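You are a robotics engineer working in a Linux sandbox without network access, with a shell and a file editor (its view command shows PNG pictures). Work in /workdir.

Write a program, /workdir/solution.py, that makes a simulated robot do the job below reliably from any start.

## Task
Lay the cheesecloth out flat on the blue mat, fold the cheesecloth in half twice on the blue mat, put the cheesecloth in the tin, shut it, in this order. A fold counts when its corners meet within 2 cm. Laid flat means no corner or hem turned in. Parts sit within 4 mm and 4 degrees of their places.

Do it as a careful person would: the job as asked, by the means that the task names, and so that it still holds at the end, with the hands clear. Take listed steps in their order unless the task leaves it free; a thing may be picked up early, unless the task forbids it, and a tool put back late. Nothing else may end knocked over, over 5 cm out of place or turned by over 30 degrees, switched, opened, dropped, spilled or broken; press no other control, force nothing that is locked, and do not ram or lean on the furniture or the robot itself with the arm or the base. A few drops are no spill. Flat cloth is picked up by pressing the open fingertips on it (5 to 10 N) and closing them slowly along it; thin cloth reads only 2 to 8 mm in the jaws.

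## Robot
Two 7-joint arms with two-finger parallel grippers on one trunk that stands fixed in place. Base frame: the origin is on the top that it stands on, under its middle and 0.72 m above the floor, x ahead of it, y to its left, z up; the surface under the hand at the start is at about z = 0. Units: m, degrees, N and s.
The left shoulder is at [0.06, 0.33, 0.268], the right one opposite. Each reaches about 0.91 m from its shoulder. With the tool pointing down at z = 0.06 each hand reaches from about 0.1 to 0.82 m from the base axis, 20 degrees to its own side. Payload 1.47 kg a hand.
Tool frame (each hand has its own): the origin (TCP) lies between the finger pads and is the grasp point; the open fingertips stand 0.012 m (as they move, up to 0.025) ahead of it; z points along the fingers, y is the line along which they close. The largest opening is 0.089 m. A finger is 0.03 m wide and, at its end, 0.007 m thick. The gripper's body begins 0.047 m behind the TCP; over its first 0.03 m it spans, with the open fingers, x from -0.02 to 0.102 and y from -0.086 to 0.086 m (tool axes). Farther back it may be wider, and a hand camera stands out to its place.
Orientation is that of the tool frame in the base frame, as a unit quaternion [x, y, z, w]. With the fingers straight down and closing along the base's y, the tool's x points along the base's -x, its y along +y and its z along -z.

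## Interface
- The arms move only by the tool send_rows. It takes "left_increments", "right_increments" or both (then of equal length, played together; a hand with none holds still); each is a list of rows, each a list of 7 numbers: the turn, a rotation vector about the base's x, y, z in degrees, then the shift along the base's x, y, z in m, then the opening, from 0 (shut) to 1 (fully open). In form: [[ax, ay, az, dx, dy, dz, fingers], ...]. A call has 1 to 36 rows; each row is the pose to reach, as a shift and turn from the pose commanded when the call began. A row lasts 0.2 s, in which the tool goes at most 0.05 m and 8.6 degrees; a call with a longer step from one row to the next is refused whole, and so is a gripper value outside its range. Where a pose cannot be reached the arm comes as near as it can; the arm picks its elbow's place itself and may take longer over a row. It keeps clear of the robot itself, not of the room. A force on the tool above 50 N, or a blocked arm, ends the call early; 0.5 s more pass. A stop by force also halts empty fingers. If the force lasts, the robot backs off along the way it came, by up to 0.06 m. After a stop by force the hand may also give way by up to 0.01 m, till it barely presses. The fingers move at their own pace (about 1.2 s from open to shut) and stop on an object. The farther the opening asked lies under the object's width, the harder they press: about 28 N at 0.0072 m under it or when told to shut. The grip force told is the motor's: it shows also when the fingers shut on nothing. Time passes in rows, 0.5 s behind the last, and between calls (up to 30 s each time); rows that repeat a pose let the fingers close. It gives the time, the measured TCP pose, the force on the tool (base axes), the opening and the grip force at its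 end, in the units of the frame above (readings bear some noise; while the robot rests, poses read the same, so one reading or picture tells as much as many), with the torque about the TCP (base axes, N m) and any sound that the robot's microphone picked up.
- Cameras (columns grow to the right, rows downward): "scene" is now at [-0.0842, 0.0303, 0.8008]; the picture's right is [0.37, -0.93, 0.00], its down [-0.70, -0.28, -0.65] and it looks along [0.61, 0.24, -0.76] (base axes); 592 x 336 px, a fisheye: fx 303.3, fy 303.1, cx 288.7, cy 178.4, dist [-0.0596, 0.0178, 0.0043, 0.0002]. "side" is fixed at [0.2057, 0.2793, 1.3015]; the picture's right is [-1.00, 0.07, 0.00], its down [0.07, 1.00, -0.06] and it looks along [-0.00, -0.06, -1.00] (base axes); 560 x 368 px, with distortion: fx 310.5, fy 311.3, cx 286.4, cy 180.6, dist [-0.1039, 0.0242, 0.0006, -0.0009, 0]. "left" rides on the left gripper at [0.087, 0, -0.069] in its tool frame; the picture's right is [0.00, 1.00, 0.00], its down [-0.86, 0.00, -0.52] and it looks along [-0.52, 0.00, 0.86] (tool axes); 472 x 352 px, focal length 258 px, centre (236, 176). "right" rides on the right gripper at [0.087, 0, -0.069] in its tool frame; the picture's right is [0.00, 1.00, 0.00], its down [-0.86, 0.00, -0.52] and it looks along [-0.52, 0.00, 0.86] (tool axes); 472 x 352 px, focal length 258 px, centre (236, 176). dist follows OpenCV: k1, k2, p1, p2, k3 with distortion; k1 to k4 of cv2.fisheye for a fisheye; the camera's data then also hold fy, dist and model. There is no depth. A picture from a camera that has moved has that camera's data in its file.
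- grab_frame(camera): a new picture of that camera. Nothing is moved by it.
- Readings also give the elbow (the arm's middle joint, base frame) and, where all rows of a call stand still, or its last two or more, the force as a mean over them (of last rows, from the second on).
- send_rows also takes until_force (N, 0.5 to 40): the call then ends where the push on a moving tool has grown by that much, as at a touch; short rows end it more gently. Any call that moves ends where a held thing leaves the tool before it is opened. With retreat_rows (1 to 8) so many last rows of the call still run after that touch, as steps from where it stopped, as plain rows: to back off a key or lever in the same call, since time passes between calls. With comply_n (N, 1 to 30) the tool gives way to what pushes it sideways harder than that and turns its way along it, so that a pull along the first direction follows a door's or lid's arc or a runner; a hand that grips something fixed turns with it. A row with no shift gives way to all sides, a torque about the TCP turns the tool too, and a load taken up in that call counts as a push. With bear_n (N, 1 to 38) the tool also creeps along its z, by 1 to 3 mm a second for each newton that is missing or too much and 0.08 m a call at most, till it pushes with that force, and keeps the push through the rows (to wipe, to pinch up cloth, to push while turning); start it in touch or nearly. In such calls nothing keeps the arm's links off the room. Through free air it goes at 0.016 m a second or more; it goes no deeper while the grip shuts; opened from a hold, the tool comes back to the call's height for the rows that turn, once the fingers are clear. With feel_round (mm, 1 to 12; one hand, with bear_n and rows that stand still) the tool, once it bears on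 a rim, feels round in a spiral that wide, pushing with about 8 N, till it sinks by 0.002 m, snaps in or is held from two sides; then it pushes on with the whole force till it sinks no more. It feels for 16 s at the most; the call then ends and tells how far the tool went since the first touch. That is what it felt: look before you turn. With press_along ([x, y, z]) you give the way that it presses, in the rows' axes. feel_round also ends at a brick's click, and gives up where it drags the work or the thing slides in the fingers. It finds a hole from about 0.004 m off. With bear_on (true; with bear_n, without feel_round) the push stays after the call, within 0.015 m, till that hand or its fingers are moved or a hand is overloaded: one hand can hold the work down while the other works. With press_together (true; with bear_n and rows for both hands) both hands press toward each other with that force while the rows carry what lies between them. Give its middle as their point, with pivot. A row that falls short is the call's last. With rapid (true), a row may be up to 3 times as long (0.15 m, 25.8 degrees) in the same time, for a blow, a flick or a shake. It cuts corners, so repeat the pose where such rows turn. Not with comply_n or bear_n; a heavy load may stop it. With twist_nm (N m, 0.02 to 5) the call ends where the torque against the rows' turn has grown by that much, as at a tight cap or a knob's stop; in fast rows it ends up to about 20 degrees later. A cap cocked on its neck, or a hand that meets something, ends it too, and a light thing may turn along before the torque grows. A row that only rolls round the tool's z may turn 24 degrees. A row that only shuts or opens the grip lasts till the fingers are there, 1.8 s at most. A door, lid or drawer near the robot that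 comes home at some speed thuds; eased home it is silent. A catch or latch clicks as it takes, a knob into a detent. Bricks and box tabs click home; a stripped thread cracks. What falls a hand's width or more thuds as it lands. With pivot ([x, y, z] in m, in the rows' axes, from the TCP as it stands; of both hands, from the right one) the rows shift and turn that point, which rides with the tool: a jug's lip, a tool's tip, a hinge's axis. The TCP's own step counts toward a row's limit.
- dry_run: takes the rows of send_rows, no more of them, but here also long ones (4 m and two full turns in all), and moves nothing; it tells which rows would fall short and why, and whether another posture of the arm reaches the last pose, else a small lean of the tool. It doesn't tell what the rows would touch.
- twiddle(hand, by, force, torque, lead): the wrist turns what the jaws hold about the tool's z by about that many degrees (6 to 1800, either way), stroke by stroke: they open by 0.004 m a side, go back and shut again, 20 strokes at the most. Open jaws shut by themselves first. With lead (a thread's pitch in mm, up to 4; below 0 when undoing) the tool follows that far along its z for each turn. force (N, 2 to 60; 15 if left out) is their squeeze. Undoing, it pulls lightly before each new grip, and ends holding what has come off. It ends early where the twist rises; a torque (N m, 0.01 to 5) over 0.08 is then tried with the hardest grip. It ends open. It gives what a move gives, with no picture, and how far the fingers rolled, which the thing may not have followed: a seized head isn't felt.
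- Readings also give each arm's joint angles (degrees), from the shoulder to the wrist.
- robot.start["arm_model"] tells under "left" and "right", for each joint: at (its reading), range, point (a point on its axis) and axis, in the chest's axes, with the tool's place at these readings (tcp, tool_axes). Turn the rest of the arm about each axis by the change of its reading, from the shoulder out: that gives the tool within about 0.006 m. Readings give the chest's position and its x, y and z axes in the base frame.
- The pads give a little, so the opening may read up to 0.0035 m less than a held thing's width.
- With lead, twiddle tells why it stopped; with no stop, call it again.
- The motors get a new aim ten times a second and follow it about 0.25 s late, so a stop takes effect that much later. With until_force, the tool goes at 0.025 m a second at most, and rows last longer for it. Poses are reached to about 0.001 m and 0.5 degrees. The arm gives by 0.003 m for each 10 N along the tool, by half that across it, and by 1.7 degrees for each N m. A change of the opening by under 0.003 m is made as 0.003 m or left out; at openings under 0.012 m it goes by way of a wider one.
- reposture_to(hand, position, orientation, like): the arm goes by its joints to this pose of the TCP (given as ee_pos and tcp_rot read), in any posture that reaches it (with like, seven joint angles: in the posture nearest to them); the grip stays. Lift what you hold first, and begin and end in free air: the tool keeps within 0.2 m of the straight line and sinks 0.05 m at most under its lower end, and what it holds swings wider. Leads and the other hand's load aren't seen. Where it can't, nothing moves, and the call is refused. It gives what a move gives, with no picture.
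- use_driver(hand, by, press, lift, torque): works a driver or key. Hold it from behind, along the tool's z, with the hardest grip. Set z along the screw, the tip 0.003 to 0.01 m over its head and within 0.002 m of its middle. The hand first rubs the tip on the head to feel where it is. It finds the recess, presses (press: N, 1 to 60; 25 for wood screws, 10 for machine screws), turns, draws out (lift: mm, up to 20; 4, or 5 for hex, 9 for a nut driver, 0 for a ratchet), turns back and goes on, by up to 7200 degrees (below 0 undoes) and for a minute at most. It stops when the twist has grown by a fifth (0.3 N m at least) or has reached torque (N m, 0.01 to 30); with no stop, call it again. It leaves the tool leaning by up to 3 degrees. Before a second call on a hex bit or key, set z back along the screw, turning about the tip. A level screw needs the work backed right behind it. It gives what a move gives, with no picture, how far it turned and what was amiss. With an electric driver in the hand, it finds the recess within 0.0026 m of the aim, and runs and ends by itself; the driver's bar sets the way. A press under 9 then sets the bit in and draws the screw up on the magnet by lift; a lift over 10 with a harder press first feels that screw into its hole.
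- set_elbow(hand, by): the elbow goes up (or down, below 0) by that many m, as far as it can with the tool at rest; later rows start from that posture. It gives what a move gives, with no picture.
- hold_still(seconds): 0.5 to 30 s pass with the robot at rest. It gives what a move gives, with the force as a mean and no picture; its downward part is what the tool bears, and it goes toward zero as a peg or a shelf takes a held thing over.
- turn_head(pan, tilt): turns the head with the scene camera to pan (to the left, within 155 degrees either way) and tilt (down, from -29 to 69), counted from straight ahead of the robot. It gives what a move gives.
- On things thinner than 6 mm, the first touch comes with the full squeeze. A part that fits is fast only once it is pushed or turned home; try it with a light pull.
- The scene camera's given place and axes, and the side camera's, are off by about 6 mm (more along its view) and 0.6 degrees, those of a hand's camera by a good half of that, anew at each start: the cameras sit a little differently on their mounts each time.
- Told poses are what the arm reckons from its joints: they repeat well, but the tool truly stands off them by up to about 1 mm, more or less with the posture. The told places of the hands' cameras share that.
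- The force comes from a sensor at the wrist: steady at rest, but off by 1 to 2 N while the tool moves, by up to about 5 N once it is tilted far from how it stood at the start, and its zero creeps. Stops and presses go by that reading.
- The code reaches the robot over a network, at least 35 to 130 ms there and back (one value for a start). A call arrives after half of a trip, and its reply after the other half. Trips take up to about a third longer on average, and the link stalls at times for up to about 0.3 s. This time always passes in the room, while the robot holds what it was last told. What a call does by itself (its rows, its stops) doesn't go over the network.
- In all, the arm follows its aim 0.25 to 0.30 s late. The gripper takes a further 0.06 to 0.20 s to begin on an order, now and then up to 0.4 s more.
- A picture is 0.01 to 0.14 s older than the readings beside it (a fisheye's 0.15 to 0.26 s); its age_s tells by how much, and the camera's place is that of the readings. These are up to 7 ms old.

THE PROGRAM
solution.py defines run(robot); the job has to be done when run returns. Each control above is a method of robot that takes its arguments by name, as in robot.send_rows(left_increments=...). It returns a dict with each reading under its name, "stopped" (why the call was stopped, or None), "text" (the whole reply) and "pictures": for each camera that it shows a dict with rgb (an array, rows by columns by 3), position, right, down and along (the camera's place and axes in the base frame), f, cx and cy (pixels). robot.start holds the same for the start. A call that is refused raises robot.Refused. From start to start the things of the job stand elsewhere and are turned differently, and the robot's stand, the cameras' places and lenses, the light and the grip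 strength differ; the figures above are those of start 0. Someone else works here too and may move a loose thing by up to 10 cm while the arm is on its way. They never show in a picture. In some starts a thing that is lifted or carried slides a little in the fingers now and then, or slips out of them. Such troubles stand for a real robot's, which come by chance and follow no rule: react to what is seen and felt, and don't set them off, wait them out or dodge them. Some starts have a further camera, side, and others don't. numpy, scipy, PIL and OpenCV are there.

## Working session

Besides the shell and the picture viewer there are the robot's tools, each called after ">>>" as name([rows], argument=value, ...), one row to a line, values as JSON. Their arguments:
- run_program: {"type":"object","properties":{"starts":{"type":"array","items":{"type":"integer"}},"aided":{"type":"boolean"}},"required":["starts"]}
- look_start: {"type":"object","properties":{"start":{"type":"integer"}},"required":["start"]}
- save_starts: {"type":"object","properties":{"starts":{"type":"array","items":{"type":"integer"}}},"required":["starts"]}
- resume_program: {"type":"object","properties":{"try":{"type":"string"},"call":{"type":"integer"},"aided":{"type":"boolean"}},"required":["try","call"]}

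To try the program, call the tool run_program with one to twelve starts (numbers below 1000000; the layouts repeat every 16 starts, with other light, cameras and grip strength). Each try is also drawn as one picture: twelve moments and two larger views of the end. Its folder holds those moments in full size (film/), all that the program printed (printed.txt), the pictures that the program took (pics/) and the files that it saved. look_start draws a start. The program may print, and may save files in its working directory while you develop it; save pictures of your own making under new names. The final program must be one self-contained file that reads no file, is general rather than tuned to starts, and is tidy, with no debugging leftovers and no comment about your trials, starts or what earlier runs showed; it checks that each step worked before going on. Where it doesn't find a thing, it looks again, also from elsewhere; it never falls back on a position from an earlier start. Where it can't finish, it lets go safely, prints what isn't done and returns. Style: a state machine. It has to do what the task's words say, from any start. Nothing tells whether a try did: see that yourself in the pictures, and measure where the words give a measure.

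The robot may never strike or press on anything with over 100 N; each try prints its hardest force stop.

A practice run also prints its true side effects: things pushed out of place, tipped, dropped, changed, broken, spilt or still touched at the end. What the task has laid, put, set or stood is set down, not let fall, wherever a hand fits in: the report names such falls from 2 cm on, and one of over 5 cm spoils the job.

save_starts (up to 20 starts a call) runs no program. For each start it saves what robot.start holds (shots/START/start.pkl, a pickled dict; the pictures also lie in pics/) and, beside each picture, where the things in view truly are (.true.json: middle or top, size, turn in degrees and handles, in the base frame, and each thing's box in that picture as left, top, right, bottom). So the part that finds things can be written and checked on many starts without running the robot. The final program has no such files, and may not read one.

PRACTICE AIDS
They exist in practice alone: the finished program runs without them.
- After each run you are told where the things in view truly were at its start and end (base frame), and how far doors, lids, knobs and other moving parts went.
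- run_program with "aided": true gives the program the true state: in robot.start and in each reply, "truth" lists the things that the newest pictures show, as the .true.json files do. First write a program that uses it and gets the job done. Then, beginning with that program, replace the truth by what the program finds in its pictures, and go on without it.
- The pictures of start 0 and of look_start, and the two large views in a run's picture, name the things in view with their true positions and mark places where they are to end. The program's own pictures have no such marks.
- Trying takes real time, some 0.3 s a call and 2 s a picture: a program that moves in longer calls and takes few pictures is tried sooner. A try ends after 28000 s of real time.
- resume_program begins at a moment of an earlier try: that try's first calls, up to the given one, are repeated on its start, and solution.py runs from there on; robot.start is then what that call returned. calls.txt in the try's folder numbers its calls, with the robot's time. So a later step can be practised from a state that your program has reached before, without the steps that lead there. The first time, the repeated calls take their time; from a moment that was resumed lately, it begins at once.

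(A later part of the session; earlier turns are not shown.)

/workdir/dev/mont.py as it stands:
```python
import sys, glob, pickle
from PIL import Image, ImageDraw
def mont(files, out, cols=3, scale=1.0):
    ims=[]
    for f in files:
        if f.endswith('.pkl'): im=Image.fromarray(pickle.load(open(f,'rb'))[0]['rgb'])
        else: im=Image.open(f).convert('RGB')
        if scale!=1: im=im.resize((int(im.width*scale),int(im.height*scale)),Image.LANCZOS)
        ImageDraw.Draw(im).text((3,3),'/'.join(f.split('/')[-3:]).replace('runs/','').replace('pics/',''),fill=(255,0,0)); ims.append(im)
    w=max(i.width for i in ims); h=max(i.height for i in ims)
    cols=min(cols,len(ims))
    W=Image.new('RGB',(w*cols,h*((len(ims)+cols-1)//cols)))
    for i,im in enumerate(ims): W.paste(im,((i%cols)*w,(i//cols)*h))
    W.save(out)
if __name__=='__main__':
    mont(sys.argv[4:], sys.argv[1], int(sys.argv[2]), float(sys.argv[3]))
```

View /workdir/pics/a.png

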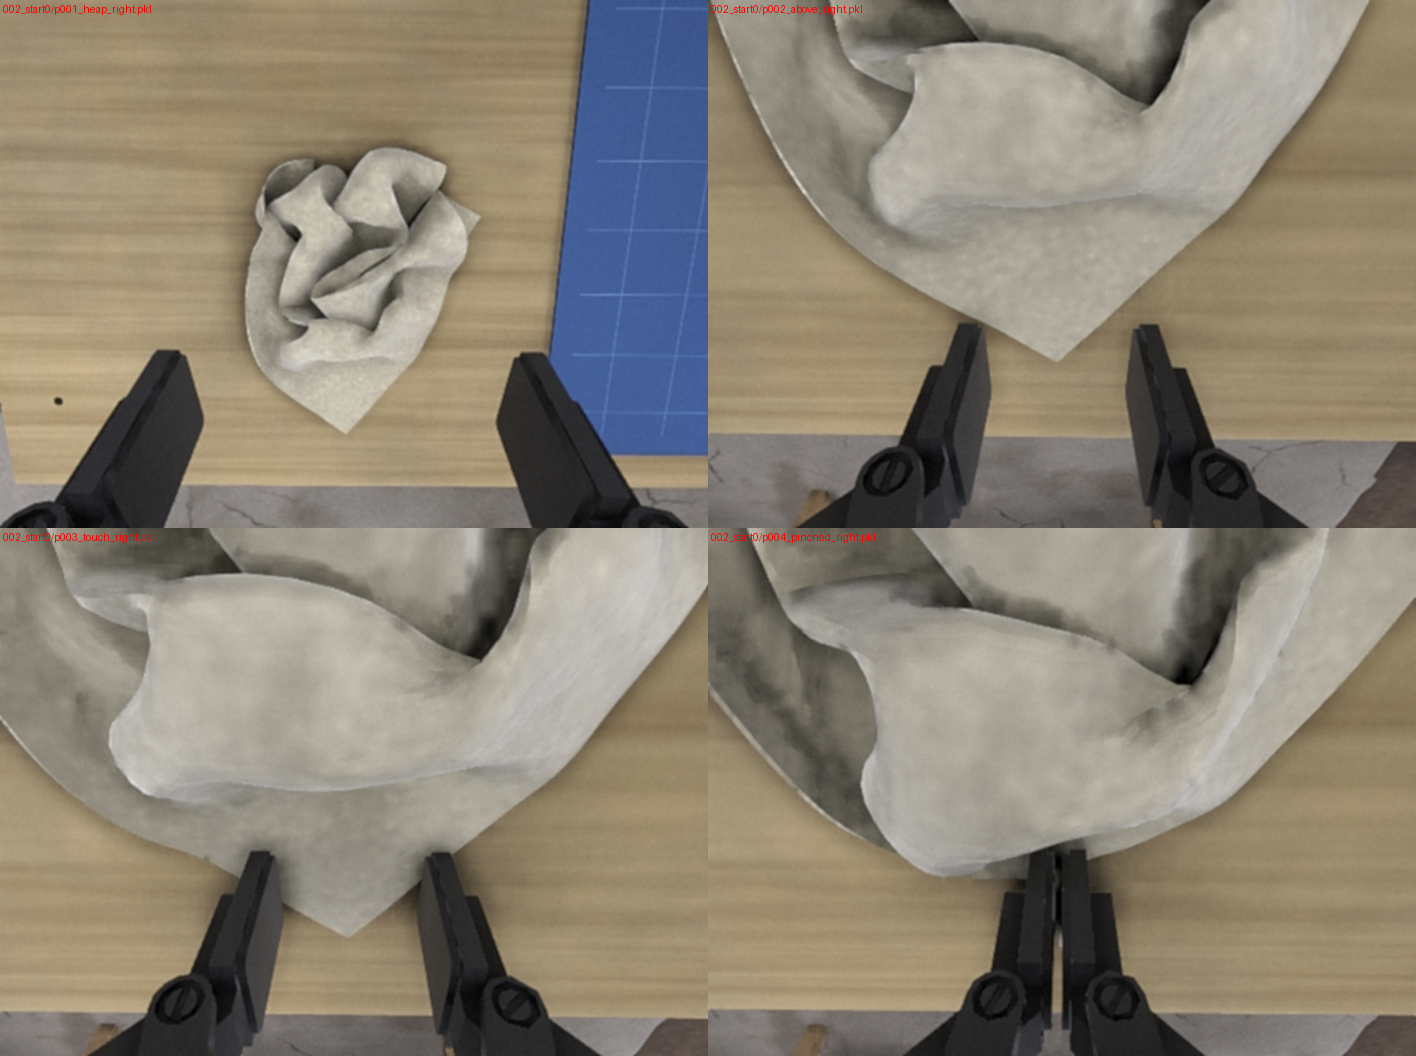

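```bash
cd /workdir; cat > dev/base.py <<'E'
import math, time, pickle
import numpy as np
import cv2
from scipy.spatial.transform import Rotation as Rot

HANDS = ('left', 'right')
SHOULDER = {'left': np.array([0.06, 0.33]), 'right': np.array([0.06, -0.33])}
FLIP = Rot.from_quat([0, 1, 0, 0])
FULL = 0.0887

def unit(a): return np.array([math.cos(math.radians(a)), math.sin(math.radians(a))])
def heading(v): return math.degrees(math.atan2(v[1], v[0]))
def wrap(a): return (a + 180) % 360 - 180
def azimuth(h, p): return heading(np.asarray(p)[:2] - SHOULDER[h])

class Pose:
    """pos, yaw (camera stands toward yaw+180), lean: horizontal vector, where the tips point, length in degrees"""
    def __init__(s, pos, yaw, lean=(0, 0)):
        s.pos = np.array(pos, float); s.yaw = float(yaw); s.lean = np.array(lean, float)
    @property
    def rot(s):
        return Rot.from_rotvec([s.lean[1], -s.lean[0], 0], degrees=True) * Rot.from_euler('z', s.yaw, degrees=True) * FLIP
    def moved(s, d): return Pose(s.pos + d, s.yaw, s.lean)
    def at(s, p): return Pose(p, s.yaw, s.lean)
    def __repr__(s): return f'Pose({s.pos.round(4).tolist()},{s.yaw:.1f},{s.lean.round(1).tolist()})'

def legal_yaw(h, p, yaw):
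    az = azimuth(h, p)
    return az - 180 + wrap(yaw - az + 180)

def tip_pose(tip, yaw, lean=(0,0), ahead=0.025):
    P = Pose(tip, yaw, lean)
    return P.moved(-P.rot.apply([0,0,ahead]))

def cam_pose(h, eye, yaw, tilt=31.1):
    P = Pose(eye, legal_yaw(h, eye, yaw), -unit(yaw) * tilt)
    return P.moved(-P.rot.apply([0.087, 0, -0.069]))

class Bot:
    def __init__(s, robot):
        s.r = robot; s.last = dict(robot.start)
        s.grip = {h: min(1.0, s.last[h+'_finger_gap']/FULL) for h in HANDS}
        for h in s.grip:
            if s.last[h+'_gripper_force'] > 15: s.grip[h] = 0.0
        s.n = 0
    def pos(s, h): return np.array(s.last[h+'_ee_pos'], float)
    def rot(s, h): return Rot.from_quat(s.last[h+'_tcp_rot'])
    def gap(s, h): return s.last[h+'_finger_gap']
    def force(s, h): return np.array(s.last[h+'_ft_force'])
    def pose(s, h):
        R = s.rot(h); z = R.apply([0, 0, 1]); r = math.hypot(z[0], z[1])
        lean = z[:2] / max(r, 1e-9) * math.degrees(math.atan2(r, -z[2]))
        x = (Rot.from_rotvec([lean[1], -lean[0], 0], degrees=True).inv() * R).apply([-1, 0, 0])
        j7 = s.last[h+'_joint angles'][6]
        guess = azimuth(h, s.pos(h)) - 180 + (j7 if h == 'left' else -j7)
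        return Pose(s.pos(h), guess + wrap(heading(x) - guess), lean)
    def take(s, r):
        s.last = {**s.last, **r}
        if r.get('stopped'): print('  stopped:', r['stopped'][:200])
        extra = [l for l in r['text'].split('\n') if not l.startswith(('time','left_','right_','chest','head','right joints','left joints','stopped'))]
        if extra: print('  note:', extra)
        return r
    def play(s, paths, grips=None, hold=0, **kw):
        """paths: hand -> list of Pose, equal lengths"""
        n = len(next(iter(paths.values())))
        paths = {h: list(p) + [p[-1]] * hold for h, p in paths.items()}; n += hold
        gr = {}
        for h in paths:
            g = (grips or {}).get(h); g = s.grip[h] if g is None else g
            g = [g] * n if np.isscalar(g) else list(g) + [g[-1]] * (n - len(g))
            gr[h] = g; s.grip[h] = g[-1]
        done = 0
        while done < n:
            k = min(36, n - done); args = {}
            for h, path in paths.items():
                R0 = s.rot(h).inv()
                k = next((i for i in range(1, k) if (path[done + i].rot * R0).magnitude() > 2.9), k)
            for h, path in paths.items():
                p0, R0 = s.pos(h), s.rot(h).inv()
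                args[h + '_increments'] = [[*map(float, (P.rot * R0).as_rotvec(degrees=True)), *map(float, P.pos - p0), float(g)] for P, g in zip(path[done:done+k], gr[h][done:done+k])]
            r = s.take(s.r.send_rows(**args, **kw)); done += k
            if r['stopped']: break
        return r
    def route(s, goals, speed=0.2, turn=38, swing=False, start=None):
        """goals: hand -> Pose or list of Pose"""
        goals = {h: g if isinstance(g, list) else [g] for h, g in goals.items()}
        cur = dict(start or {h: s.pose(h) for h in goals}); paths = {h: [] for h in goals}
        def mix(h, A, B, t):
            p = A.pos + (B.pos - A.pos) * t
            if swing:
                ra, rb = (np.linalg.norm(P.pos[:2] - SHOULDER[h]) for P in (A, B)); aa, ab = azimuth(h, A.pos), azimuth(h, B.pos)
                p[:2] = SHOULDER[h] + (ra + (rb - ra) * t) * unit(aa + (ab - aa) * t)
            return Pose(p, A.yaw + (B.yaw - A.yaw) * t, A.lean + (B.lean - A.lean) * t)
        for i in range(max(map(len, goals.values()))):
            nxt = {h: g[min(i, len(g)-1)] for h, g in goals.items()}; n = 1
            for h in goals:
                pts = [mix(h, cur[h], nxt[h], t / 8) for t in range(9)]
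                d = 8 * max(np.linalg.norm(a.pos - b.pos) for a, b in zip(pts, pts[1:]))
                w = 8 * max(math.degrees((a.rot * b.rot.inv()).magnitude()) for a, b in zip(pts, pts[1:]))
                n = max(n, math.ceil(d / (speed * 0.2)), math.ceil(w / (turn * 0.2)))
            for h in goals: paths[h] += [mix(h, cur[h], nxt[h], t / n) for t in range(1, n + 1)]
            cur = nxt
        return paths
    def move(s, speed=0.22, turn=38, swing=False, hold=0, grips=None, kw={}, **goals):
        paths = s.route(goals, speed, turn, swing)
        r = s.play(paths, grips, hold, **kw)
        for h, p in paths.items():
            e = np.linalg.norm(p[-1].pos - s.pos(h)); a = math.degrees((p[-1].rot * s.rot(h).inv()).magnitude())
            if (e > 0.004 or a > 2) and not kw: print('  MISSED', h, p[-1], s.pose(h), s.last[h+'_joint angles'])
        return r
    def dry(s, **goals):
        paths = s.route(goals, 0.5, 100, True)
        args = {}
        for h, path in paths.items():
            p0, R0 = s.pos(h), s.rot(h).inv()
            args[h + '_increments'] = [[*map(float, (P.rot * R0).as_rotvec(degrees=True)), *map(float, P.pos - p0), float(s.grip[h])] for P in path]
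        return s.r.dry_run(**args)
    def pic(s, cam, name=None):
        r = s.take(s.r.grab_frame(camera=cam)); p = r['pictures'][cam]
        s.n += 1
        pickle.dump((p, {k:v for k,v in s.last.items() if k!='pictures'}), open(f'p{s.n:03d}_{name or ""}_{cam}.pkl','wb'))
        return p
    def thing(s, name, key=None):
        for t in s.last.get('truth', []):
            if t['name'] == name and (key is None or key in t): return t
    def cloth(s): return s.thing('cheesecloth')
    def say(s, tag):
        c = s.cloth() or {}
        print(f"[{s.last['time']:.1f}] {tag}: gaps {s.gap('left')*1e3:.1f} {s.gap('right')*1e3:.1f} own {c.get('own_corners')} open {c.get('lies_open')} top {c.get('top_z')}")
E
cat > dev/e2.py <<'E'
def run(robot):
    t0=time.time()
    b = Bot(robot)
    cen = np.array(b.cloth()['centre']); mat=np.array(b.thing('blue mat')['top']); tin=np.array(b.thing('tin')['top']); lid=np.array(b.thing('tin lid')['centre'])
    b.move(swing=True, right=cam_pose('right',[cen[0],cen[1]-0.04,0.30],-90), left=cam_pose('left',[0.17,0.68,0.42],0))
    b.take(robot.turn_head(pan=10,tilt=62))
    b.pic('right','heap'); b.pic('left','lid'); b.pic('scene','all')
    b.move(swing=True, right=cam_pose('right',[cen[0]-0.03,cen[1]+0.06,0.28],-90,15), left=cam_pose('left',[tin[0],tin[1]+0.08,0.36],-90))
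    b.pic('right','heap'); b.pic('left','tin')
    print(time.time()-t0)
E
cat dev/base.py dev/e2.py > solution.py
```

```text
(no output)
```

>>> run_program(starts=[0,1,2,3,4,5,6,7], aided=true)

```text
start 0: the program ran to its end; ended at 8 s after 8 calls; force stops 0; side effects: none; picture: runs/003_start0/film.png
truly, at the start (base frame, m): cheesecloth middle [0.357, -0.159, 0.017], its own corners [[0.275, -0.187, 0.003], [0.284, -0.099, 0.001], [0.316, -0.063, 0.001], [0.497, -0.163, 0.002]], 32% lying open; blue mat top [0.325, 0.2, 0.003], turned 90.0 degrees; tin top [0.402, 0.54, 0.004], turned 90.0 degrees; tin lid middle [0.073, 0.624, 0.02], turned 43.0 degrees
truly, at the end (base frame, m): cheesecloth middle [0.357, -0.159, 0.017], its own corners [[0.275, -0.187, 0.003], [0.284, -0.099, 0.001], [0.316, -0.063, 0.001], [0.497, -0.163, 0.002]], 32% lying open; blue mat top [0.325, 0.2, 0.003], turned 90.0 degrees; tin top [0.402, 0.54, 0.004], turned 90.0 degrees; tin lid middle [0.073, 0.624, 0.02], turned 43.0 degrees; tin middle [0.402, 0.54, 0.025], turned 90.0 degrees
  note: ['taken']
  note: ['taken']
  note: ['taken']
  note: ['taken']
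  note: ['taken']
18.076438426971436

start 1: the program ran to its end; ended at 10 s after 8 calls; force stops 0; side effects: pressed on cloth bench shelter with the arm or base; picture: runs/003_start1/film.png
truly, at the start (base frame, m): cheesecloth middle [0.208, -0.137, 0.018], its own corners [[0.127, -0.19, 0.001], [0.116, -0.099, 0.001], [0.158, -0.024, 0.002], [0.363, -0.167, 0.001]], 37% lying open; blue mat top [0.225, 0.25, 0.003], turned 90.0 degrees; tin top [0.302, 0.59, 0.004], turned 90.0 degrees; tin lid middle [0.007, 0.719, 0.02], turned -37.0 degrees; tin middle [0.302, 0.59, 0.025], turned 90.0 degrees
truly, at the end (base frame, m): cheesecloth middle [0.208, -0.137, 0.018], its own corners [[0.127, -0.19, 0.001], [0.116, -0.099, 0.001], [0.158, -0.024, 0.002], [0.363, -0.167, 0.001]], 37% lying open; blue mat top [0.225, 0.25, 0.003], turned 90.0 degrees; tin top [0.302, 0.59, 0.004], turned 90.0 degrees; tin lid middle [0.007, 0.719, 0.02], turned -37.0 degrees; tin middle [0.302, 0.59, 0.025], turned 90.0 degrees
  stopped: stopped in row 13 (right hand): the arm was blocked (upper arm on something outside); the commanded pose is now the measured one
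  note: ['the right upper arm leant on something, up to 196 N', 'hardest press of base, trunk or arm so far: 195 N', 'stops so far: 1']
  MISSED right Pose([0.208, -0.2159, 0.196],-90.0,[-0.0, 31.1]) Pose([0.2208, -0.2101, 0.1998],-88.9,[-0.6, 31.2]) [16.4, -75.1, -15.0, 175.0, 16.8, 74.2, -83.3]
  note: ['hardest press of base, trunk or arm so far: 195 N', 'stops so far: 1']
  note: ['taken']
  note: ['taken']
  note: ['taken']
  note: ['hardest press of base, trunk or arm so far: 195 N', 'stops so far: 1']
  note: ['taken']
  note: ['taken']
31.954674243927002

start 2: the program ran to its end; ended at 9 s after 8 calls; force stops 0; side effects: pressed on cloth bench shelter with the arm or base; picture: runs/003_start2/film.png
truly, at the start (base frame, m): cheesecloth middle [0.231, -0.187, 0.016], its own corners [[0.134, -0.193, 0.004], [0.153, -0.105, 0.001], [0.207, -0.071, 0.001], [0.358, -0.258, 0.002]], 36% lying open; blue mat top [0.275, 0.25, 0.003], turned 90.0 degrees; tin top [0.352, 0.59, 0.004], turned 90.0 degrees; tin lid middle [0.025, 0.634, 0.02], turned 78.0 degrees; tin middle [0.352, 0.59, 0.025], turned 90.0 degrees
truly, at the end (base frame, m): cheesecloth middle [0.231, -0.187, 0.016], its own corners [[0.134, -0.193, 0.004], [0.153, -0.105, 0.001], [0.207, -0.071, 0.001], [0.358, -0.258, 0.002]], 36% lying open; blue mat top [0.275, 0.25, 0.003], turned 90.0 degrees; tin top [0.352, 0.59, 0.004], turned 90.0 degrees; tin lid middle [0.025, 0.634, 0.02], turned 78.0 degrees; tin middle [0.352, 0.59, 0.025], turned 90.0 degrees
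  stopped: stopped in row 13 (right hand): the arm was blocked (upper arm on something outside); the commanded pose is now the measured one
  note: ['the right upper arm leant on something, up to 87 N', 'hardest press of base, trunk or arm so far: 87 N', 'stops so far: 1']
  MISSED right Pose([0.231, -0.2659, 0.196],-90.0,[-0.0, 31.1]) Pose([0.2624, -0.2536, 0.2035],-84.4,[0.2, 29.7]) [3.7, -58.6, -12.3, 167.5, 20.1, 72.7, -104.7]
  MISSED left Pose([0.2089, 0.68, 0.316],0.0,[-31.1, 0.0]) Pose([0.2275, 0.6734, 0.3141],0.2,[-29.3, -0.4]) [-69.4, -5.3, 18.6, 109.5, -20.5, 94.7, 130.9]
  note: ['hardest press of base, trunk or arm so far: 87 N', 'stops so far: 1']
  note: ['taken']
  note: ['taken']
  note: ['taken']
  stopped: stopped in row 5 (right hand): the arm was blocked (upper arm on something outside); the commanded pose is now the measured one
  note: ['the right upper arm leant on something, up to 92 N', 'hardest press of base, trunk or arm so far: 90 N', 'stops so far: 2']
  MISSED right Pose([0.201, -0.1932, 0.1908],-90.0,[-0.0, 15.0]) Pose([0.2498, -0.2387, 0.1964],-86.4,[-0.7, 26.1]) [4.7, -61.8, -6.3, 169.5, 21.4, 73.3, -98.3]
  MISSED left Pose([0.352, 0.6311, 0.256],-90.0,[-0.0, 31.1]) Pose([0.2562, 0.6678, 0.3009],-20.3,[-22.6, 6.7]) [-66.1, -10.8, 17.3, 117.0, -18.4, 83.6, 114.0]
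  note: ['taken']
  note: ['taken']
21.952773094177246

start 3: the program ran to its end; ended at 9 s after 8 calls; force stops 0; side effects: none; picture: runs/003_start3/film.png
truly, at the start (base frame, m): cheesecloth middle [0.307, -0.122, 0.019], its own corners [[0.234, -0.184, 0.001], [0.236, -0.085, 0.001], [0.239, -0.028, 0.008], [0.46, -0.141, 0.002]], 37% lying open; blue mat top [0.275, 0.25, 0.003], turned 90.0 degrees; tin top [0.352, 0.59, 0.004], turned 90.0 degrees; tin lid middle [0.002, 0.628, 0.02], turned 73.0 degrees; tin middle [0.352, 0.59, 0.025], turned 90.0 degrees
truly, at the end (base frame, m): cheesecloth middle [0.307, -0.122, 0.019], its own corners [[0.234, -0.184, 0.001], [0.236, -0.085, 0.001], [0.239, -0.028, 0.008], [0.46, -0.141, 0.002]], 37% lying open; blue mat top [0.275, 0.25, 0.003], turned 90.0 degrees; tin top [0.352, 0.59, 0.004], turned 90.0 degrees; tin lid middle [0.002, 0.628, 0.02], turned 73.0 degrees; tin middle [0.352, 0.59, 0.025], turned 90.0 degrees
  note: ['taken']
  note: ['taken']
  note: ['taken']
  note: ['taken']
  note: ['taken']
19.414102792739868

start 4: the program ran to its end; ended at 9 s after 8 calls; force stops 0; side effects: none; picture: runs/003_start4/film.png
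truly, at the start (base frame, m): cheesecloth middle [0.307, -0.13, 0.018], its own corners [[0.217, -0.14, 0.001], [0.213, -0.053, 0.001], [0.297, -0.02, 0.001], [0.443, -0.204, 0.001]], 36% lying open; blue mat top [0.325, 0.25, 0.003], turned 90.0 degrees; tin top [0.402, 0.59, 0.004], turned 90.0 degrees; tin lid middle [-0.012, 0.582, 0.02], turned 94.0 degrees; tin middle [0.402, 0.59, 0.025], turned 90.0 degrees
truly, at the end (base frame, m): cheesecloth middle [0.307, -0.13, 0.018], its own corners [[0.217, -0.14, 0.001], [0.213, -0.053, 0.001], [0.297, -0.02, 0.001], [0.443, -0.204, 0.001]], 36% lying open; blue mat top [0.325, 0.25, 0.003], turned 90.0 degrees; tin top [0.402, 0.59, 0.004], turned 90.0 degrees; tin lid middle [-0.012, 0.582, 0.02], turned 94.0 degrees; tin middle [0.402, 0.59, 0.025], turned 90.0 degrees
  note: ['taken']
  note: ['taken']
  note: ['taken']
  note: ['taken']
  note: ['taken']
22.08681321144104

start 5: the program ran to its end; ended at 8 s after 8 calls; force stops 0; side effects: none; picture: runs/003_start5/film.png
truly, at the start (base frame, m): cheesecloth middle [0.374, -0.121, 0.015], its own corners [[0.289, -0.142, 0.009], [0.271, -0.061, 0.001], [0.341, -0.014, 0.001], [0.516, -0.133, 0.012]], 34% lying open; blue mat top [0.325, 0.25, 0.003], turned 90.0 degrees; tin top [0.402, 0.59, 0.004], turned 90.0 degrees; tin lid middle [0.088, 0.622, 0.02], turned 164.0 degrees
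truly, at the end (base frame, m): cheesecloth middle [0.374, -0.121, 0.015], its own corners [[0.289, -0.142, 0.009], [0.271, -0.061, 0.001], [0.341, -0.014, 0.001], [0.516, -0.133, 0.012]], 34% lying open; blue mat top [0.325, 0.25, 0.003], turned 90.0 degrees; tin top [0.402, 0.59, 0.004], turned 90.0 degrees; tin lid middle [0.088, 0.622, 0.02], turned 164.0 degrees; tin middle [0.402, 0.59, 0.025], turned 90.0 degrees
  note: ['taken']
  note: ['taken']
  note: ['taken']
  note: ['taken']
  note: ['taken']
16.91025137901306

start 6: the program ran to its end; ended at 8 s after 8 calls; force stops 0; side effects: none; picture: runs/003_start6/film.png
truly, at the start (base frame, m): cheesecloth middle [0.391, -0.155, 0.019], its own corners [[0.297, -0.158, 0.002], [0.332, -0.068, 0.001], [0.385, -0.034, 0.001], [0.516, -0.242, 0.001]], 36% lying open; blue mat top [0.325, 0.2, 0.003], turned 90.0 degrees; tin top [0.402, 0.54, 0.004], turned 90.0 degrees; tin lid middle [0.097, 0.535, 0.02], turned 104.0 degrees
truly, at the end (base frame, m): cheesecloth middle [0.391, -0.155, 0.019], its own corners [[0.297, -0.158, 0.002], [0.332, -0.068, 0.001], [0.385, -0.034, 0.001], [0.516, -0.242, 0.001]], 36% lying open; blue mat top [0.325, 0.2, 0.003], turned 90.0 degrees; tin top [0.402, 0.54, 0.004], turned 90.0 degrees; tin lid middle [0.097, 0.535, 0.02], turned 104.0 degrees; tin middle [0.402, 0.54, 0.025], turned 90.0 degrees
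  note: ['taken']
  note: ['taken']
  note: ['taken']
  note: ['taken']
  note: ['taken']
20.555413484573364

start 7: the program ran to its end; ended at 8 s after 8 calls; force stops 0; side effects: none; picture: runs/003_start7/film.png
truly, at the start (base frame, m): cheesecloth middle [0.321, -0.179, 0.015], its own corners [[0.231, -0.191, 0.003], [0.227, -0.106, 0.001], [0.303, -0.061, 0.001], [0.462, -0.234, 0.001]], 35% lying open; blue mat top [0.275, 0.25, 0.003], turned 90.0 degrees; tin top [0.352, 0.59, 0.004], turned 90.0 degrees; tin lid middle [0.025, 0.585, 0.02], turned 125.0 degrees; tin middle [0.352, 0.59, 0.025], turned 90.0 degrees
truly, at the end (base frame, m): cheesecloth middle [0.321, -0.179, 0.015], its own corners [[0.231, -0.191, 0.003], [0.227, -0.106, 0.001], [0.303, -0.061, 0.001], [0.462, -0.234, 0.001]], 35% lying open; blue mat top [0.275, 0.25, 0.003], turned 90.0 degrees; tin top [0.352, 0.59, 0.004], turned 90.0 degrees; tin lid middle [0.025, 0.585, 0.02], turned 125.0 degrees; tin middle [0.352, 0.59, 0.025], turned 90.0 degrees
  note: ['taken']
  note: ['taken']
  note: ['taken']
  note: ['taken']
  note: ['taken']
20.34001135826111
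```

```bash
cd /workdir; ls runs; for d in runs/*; do tail -n 5 $d/printed.txt | cut -c1-300; ls -l --time-style=full-iso $d/solution.py $d/film.png; done
```

```text
002_start0
003_start0
003_start1
003_start2
003_start3
003_start4
003_start5
003_start6
003_start7
chest position: [0.0001, 0.0, 0.2679]
chest axes: [[1.0, 0.0, 0.0], [0.0, 1.0, 0.0], [0.0, 0.0, 1.0]]
head pan, tilt: [0.1, 50.0] []
{'name': 'cheesecloth', 'centre': [0.321, -0.002, 0.262], 'corners': [[0.264, -0.041, 0.087], [0.375, -0.059, 0.166], [0.4, 0.045, 0.202], [0.264, 0.059, 0.17]], 'top_z': 0.462, 'own_corners': [[0.378, 0.045, 0.195], [0.272, -0.047, 0.078], [0.4, 0.045, 0.202], [0.356, 0.004, 0.46]], 'lies_open': 0.
75.18587803840637
-rw-r--r-- 1 agent agent 1071552 1970-01-01 00:00:00.000000000 +0000 runs/002_start0/film.png
-rw-r--r-- 1 agent agent    3836 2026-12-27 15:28:12.930578270 +0000 runs/002_start0/solution.py
  note: ['taken']
  note: ['taken']
  note: ['taken']
  note: ['taken']
18.076438426971436
-rw-r--r-- 1 agent agent 1003566 1970-01-01 00:00:00.000000000 +0000 runs/003_start0/film.png
-rw-r--r-- 1 agent agent    7431 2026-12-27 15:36:41.242707732 +0000 runs/003_start0/solution.py
  note: ['taken']
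  note: ['hardest press of base, trunk or arm so far: 195 N', 'stops so far: 1']
  note: ['taken']
  note: ['taken']
31.954674243927002
-rw-r--r-- 1 agent agent 1089013 1970-01-01 00:00:00.000000000 +0000 runs/003_start1/film.png
-rw-r--r-- 1 agent agent    7431 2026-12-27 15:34:51.149489154 +0000 runs/003_start1/solution.py
  MISSED right Pose([0.201, -0.1932, 0.1908],-90.0,[-0.0, 15.0]) Pose([0.2498, -0.2387, 0.1964],-86.4,[-0.7, 26.1]) [4.7, -61.8, -6.3, 169.5, 21.4, 73.3, -98.3]
  MISSED left Pose([0.352, 0.6311, 0.256],-90.0,[-0.0, 31.1]) Pose([0.2562, 0.6678, 0.3009],-20.3,[-22.6, 6.7]) [-66.1, -10.8, 17.3, 117.0, -18.4, 83.6, 114.0]
  note: ['taken']
  note: ['taken']
21.952773094177246
-rw-r--r-- 1 agent agent 1062304 1970-01-01 00:00:00.000000000 +0000 runs/003_start2/film.png
-rw-r--r-- 1 agent agent    7431 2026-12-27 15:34:41.666976289 +0000 runs/003_start2/solution.py
  note: ['taken']
  note: ['taken']
  note: ['taken']
  note: ['taken']
19.414102792739868
-rw-r--r-- 1 agent agent 1001771 1970-01-01 00:00:00.000000000 +0000 runs/003_start3/film.png
-rw-r--r-- 1 agent agent    7431 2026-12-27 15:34:49.342101972 +0000 runs/003_start3/solution.py
  note: ['taken']
  note: ['taken']
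  note: ['taken']
  note: ['taken']
22.08681321144104
-rw-r--r-- 1 agent agent 1094597 1970-01-01 00:00:00.000000000 +0000 runs/003_start4/film.png
-rw-r--r-- 1 agent agent    7431 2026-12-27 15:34:39.558650325 +0000 runs/003_start4/solution.py
  note: ['taken']
  note: ['taken']
  note: ['taken']
  note: ['taken']
16.91025137901306
-rw-r--r-- 1 agent agent 1005703 1970-01-01 00:00:00.000000000 +0000 runs/003_start5/film.png
-rw-r--r-- 1 agent agent    7431 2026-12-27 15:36:41.386480224 +0000 runs/003_start5/solution.py
  note: ['taken']
  note: ['taken']
  note: ['taken']
  note: ['taken']
20.555413484573364
-rw-r--r-- 1 agent agent 989974 1970-01-01 00:00:00.000000000 +0000 runs/003_start6/film.png
-rw-r--r-- 1 agent agent   7431 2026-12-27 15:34:51.436429977 +0000 runs/003_start6/solution.py
  note: ['taken']
  note: ['taken']
  note: ['taken']
  note: ['taken']
20.34001135826111
-rw-r--r-- 1 agent agent 995822 1970-01-01 00:00:00.000000000 +0000 runs/003_start7/film.png
-rw-r--r-- 1 agent agent   7431 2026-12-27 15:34:43.041823807 +0000 runs/003_start7/solution.py
```

```bash
cd /workdir; python3 dev/mont.py pics/a.png 4 1 runs/003_start*/p001*.pkl runs/003_start*/p004*.pkl;  python3 dev/mont.py pics/b.png 4 1 runs/003_start[0134]/p002*.pkl runs/003_start[0134]/p005*.pkl
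```

```text
(no output)
```

View /workdir/pics/a.png

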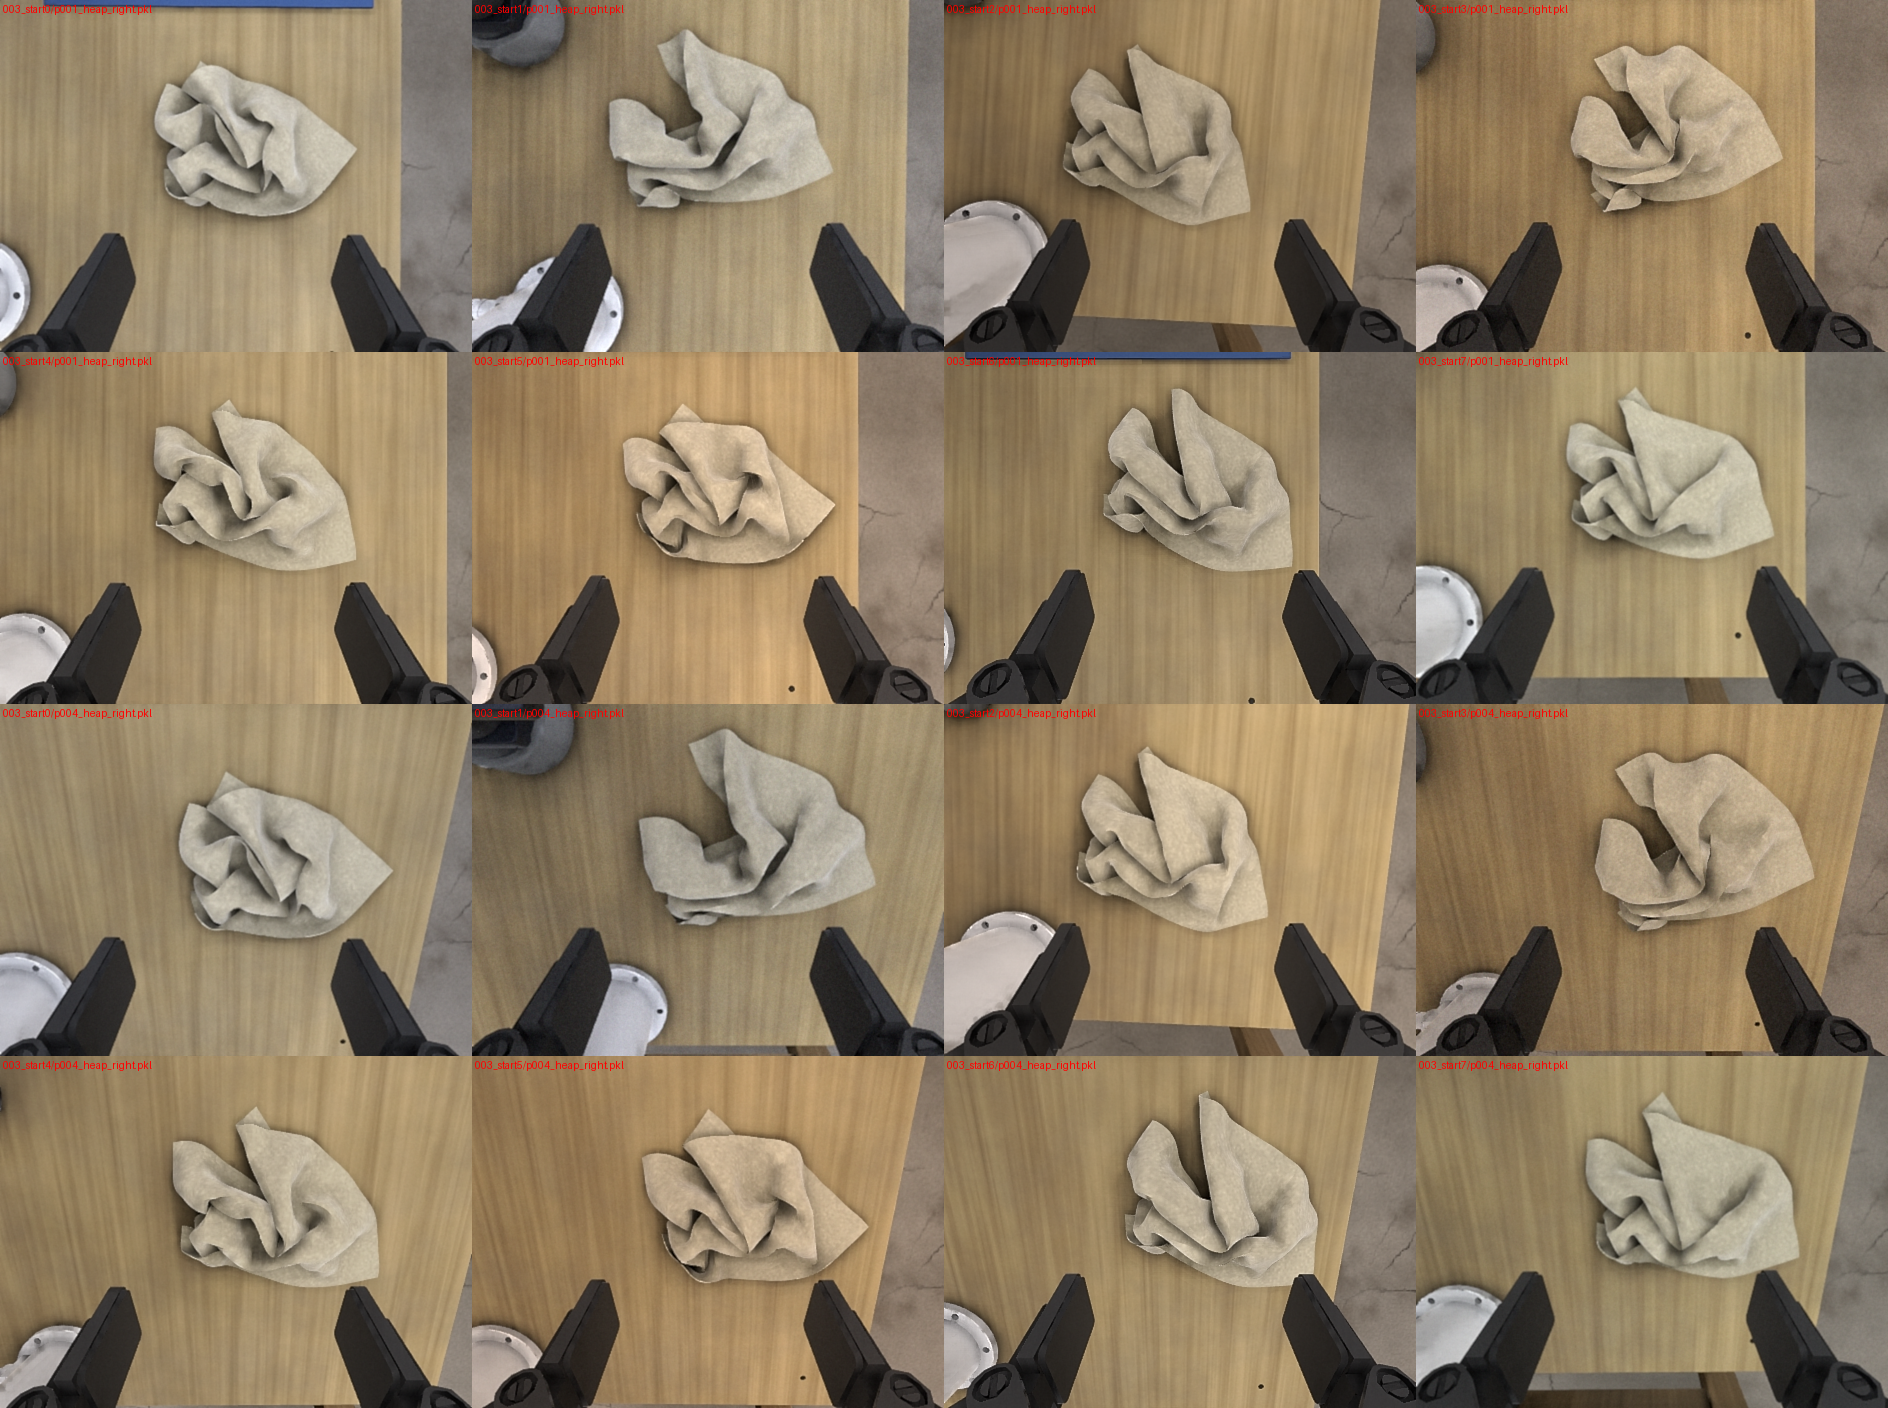

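View /workdir/pics/b.png

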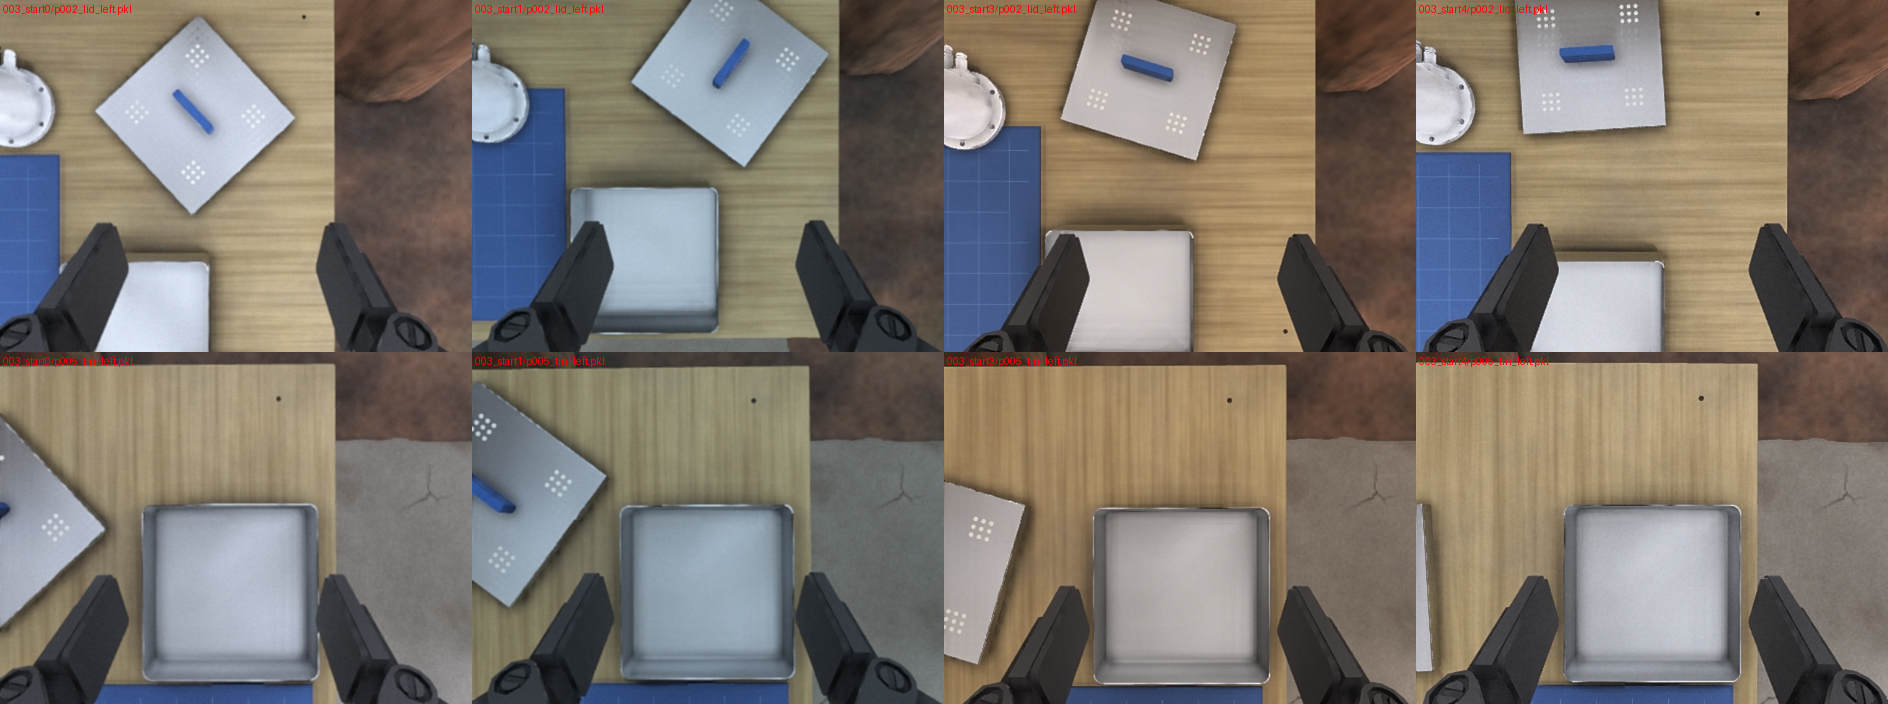

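View /workdir/runs/003_start1/film.png

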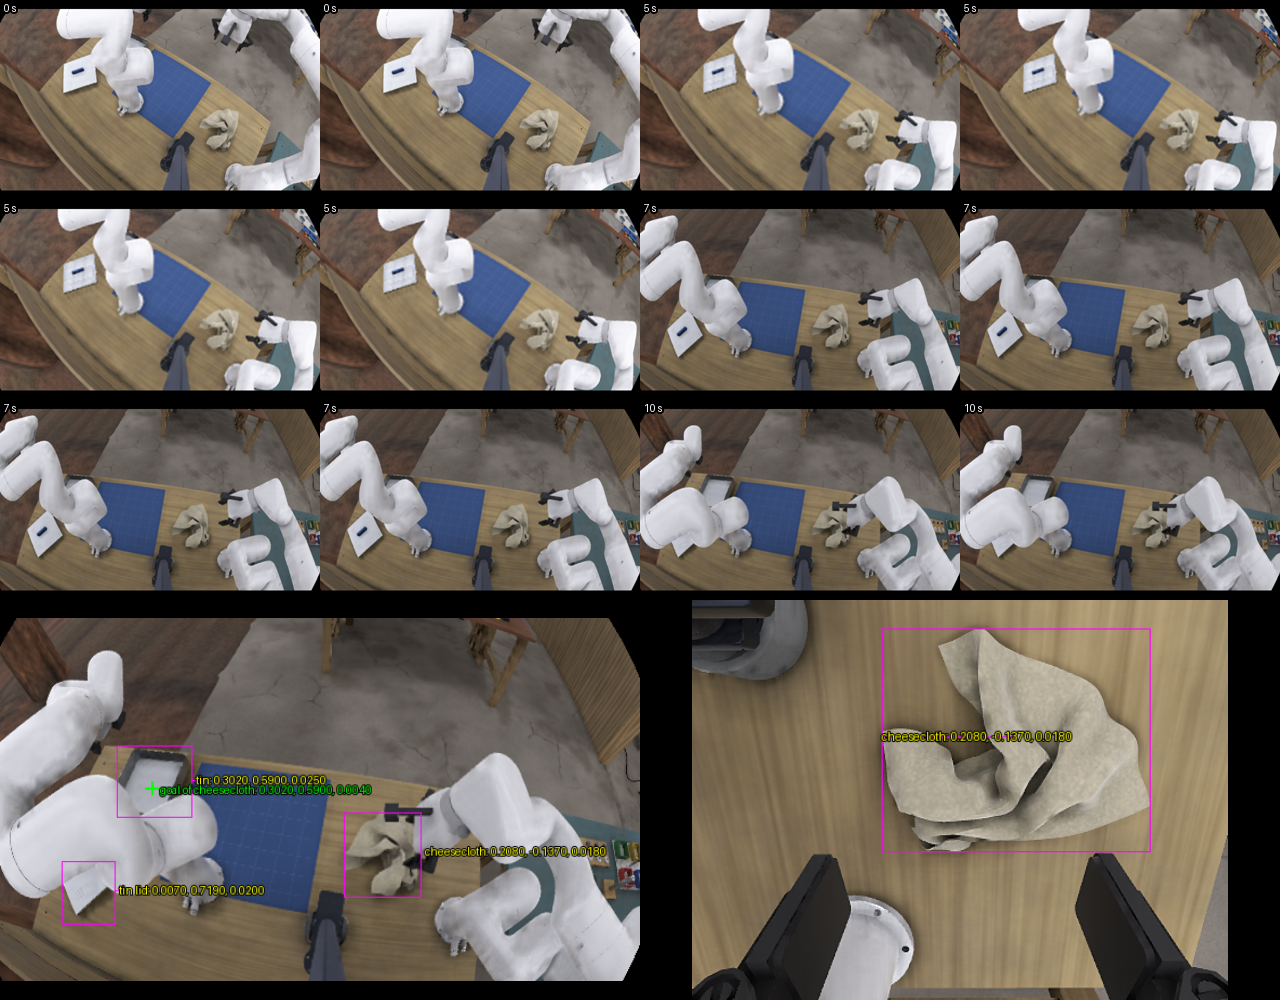

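```bash
cd /workdir; sed -i "s/'stopped'))\]/'stopped','taken'))]/" dev/base.py; cat > dev/e3.py <<'E'
def run(robot):
    t0=time.time()
    b = Bot(robot)
    b.move(swing=True, right=Pose([0.3,0.0,0.15],-90), left=Pose([0.42,0.33,0.15],-90))
    print(b.last['text'])
    def test(**g):
        try:
            r=b.dry(**g); print(g, '->', r['text'][:420].replace('\n',' | '))
        except robot.Refused as e: print(g,'REFUSED',e)
    r=b.dry(right=tip_pose([0.2,0.2,0.005],-90)); print({k:v for k,v in r.items() if k not in('truth','pictures')})
    for tip in ([0.15,0.33],[0.15,0.29],[0.19,0.33],[0.23,0.33]):
        for lean in ((0,0),(0,30),(-21,21),(-32,32),(-30,0),(0,45)):
            yaw = heading(lean)+180 if any(lean) else -90
            for dy in (0,180):
                y=legal_yaw('right',tip,yaw+dy)
                test(right=tip_pose(tip+[0.005],y,lean))
    b.move(swing=True, right=Pose([0.3,-0.1,0.15],-90))
    for x in (0.15,0.19,0.23,0.27):
        for lean in (0,15,30,45):
            for yaw in (-20,-90,-180):
                test(left=tip_pose([x,0.33,0.005],yaw,(-lean,0)))
    print(time.time()-t0)
E
cat dev/base.py dev/e3.py > solution.py
```

```text
(no output)
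```

>>> run_program(starts=[1], aided=true)

```text
start 1: the program ran to its end; ended at 10 s after 99 calls; force stops 0; side effects: none; picture: runs/004_start1/film.png
truly, at the start (base frame, m): cheesecloth middle [0.208, -0.137, 0.018], its own corners [[0.127, -0.19, 0.001], [0.116, -0.099, 0.001], [0.158, -0.024, 0.002], [0.363, -0.167, 0.001]], 37% lying open; blue mat top [0.225, 0.25, 0.003], turned 90.0 degrees; tin top [0.302, 0.59, 0.004], turned 90.0 degrees; tin lid middle [0.007, 0.719, 0.02], turned -37.0 degrees; tin middle [0.302, 0.59, 0.025], turned 90.0 degrees
truly, at the end (base frame, m): cheesecloth middle [0.208, -0.137, 0.018], its own corners [[0.127, -0.19, 0.001], [0.116, -0.099, 0.001], [0.158, -0.024, 0.002], [0.363, -0.167, 0.001]], 37% lying open; blue mat top [0.225, 0.25, 0.003], turned 90.0 degrees; tin top [0.302, 0.59, 0.004], turned 90.0 degrees; tin lid middle [0.007, 0.719, 0.02], turned -37.0 degrees; tin middle [0.302, 0.59, 0.025], turned 90.0 degrees
ft': Pose([0.23, 0.33, 0.03],-20.0,[0.0, 0.0])} -> left hand would fall short: row 4 (row 4: joint 4, 7 at its end (1 is at the shoulder); short by 0.03 m and 9.0 degrees; no clear posture reaches the last pose from here; it does with the tool turned by [-14.0, 5.0, 0.0] degrees about the base axes)
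{'left': Pose([0.23, 0.33, 0.03],-90.0,[0.0, 0.0])} -> left hand would fall short: row 3 (row 3: joint 4 at its end (1 is at the shoulder); short by 0.007 m and 0.0 degrees; another posture of the arm reaches the last pose)
{'left': Pose([0.23, 0.33, 0.03],-180.0,[0.0, 0.0])} -> left hand would fall short: row 5 (row 5: joint 4 at its end (1 is at the shoulder); short by 0.006 m and 2.0 degrees; another posture of the arm reaches the last pose)
{'left': Pose([0.2365, 0.33, 0.0291],-20.0,[-15.0, 0.0])} -> every row is in reach
{'left': Pose([0.2365, 0.33, 0.0291],-90.0,[-15.0, 0.0])} -> every row is in reach
{'left': Pose([0.2365, 0.33, 0.0291],-180.0,[-15.0, 0.0])} -> every row is in reach
{'left': Pose([0.2425, 0.33, 0.0267],-20.0,[-30.0, 0.0])} -> every row is in reach
{'left': Pose([0.2425, 0.33, 0.0267],-90.0,[-30.0, 0.0])} -> every row is in reach
{'left': Pose([0.2425, 0.33, 0.0267],-180.0,[-30.0, 0.0])} -> every row is in reach
{'left': Pose([0.2477, 0.33, 0.0227],-20.0,[-45.0, 0.0])} -> every row is in reach
{'left': Pose([0.2477, 0.33, 0.0227],-90.0,[-45.0, 0.0])} -> every row is in reach
{'left': Pose([0.2477, 0.33, 0.0227],-180.0,[-45.0, 0.0])} -> every row is in reach
{'left': Pose([0.27, 0.33, 0.03],-20.0,[0.0, 0.0])} -> every row is in reach
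{'left': Pose([0.27, 0.33, 0.03],-90.0,[0.0, 0.0])} -> every row is in reach
{'left': Pose([0.27, 0.33, 0.03],-180.0,[0.0, 0.0])} -> every row is in reach
{'left': Pose([0.2765, 0.33, 0.0291],-20.0,[-15.0, 0.0])} -> every row is in reach
{'left': Pose([0.2765, 0.33, 0.0291],-90.0,[-15.0, 0.0])} -> every row is in reach
{'left': Pose([0.2765, 0.33, 0.0291],-180.0,[-15.0, 0.0])} -> every row is in reach
{'left': Pose([0.2825, 0.33, 0.0267],-20.0,[-30.0, 0.0])} -> every row is in reach
{'left': Pose([0.2825, 0.33, 0.0267],-90.0,[-30.0, 0.0])} -> every row is in reach
{'left': Pose([0.2825, 0.33, 0.0267],-180.0,[-30.0, 0.0])} -> every row is in reach
{'left': Pose([0.2877, 0.33, 0.0227],-20.0,[-45.0, 0.0])} -> every row is in reach
{'left': Pose([0.2877, 0.33, 0.0227],-90.0,[-45.0, 0.0])} -> every row is in reach
{'left': Pose([0.2877, 0.33, 0.0227],-180.0,[-45.0, 0.0])} -> every row is in reach
69.91962766647339
```

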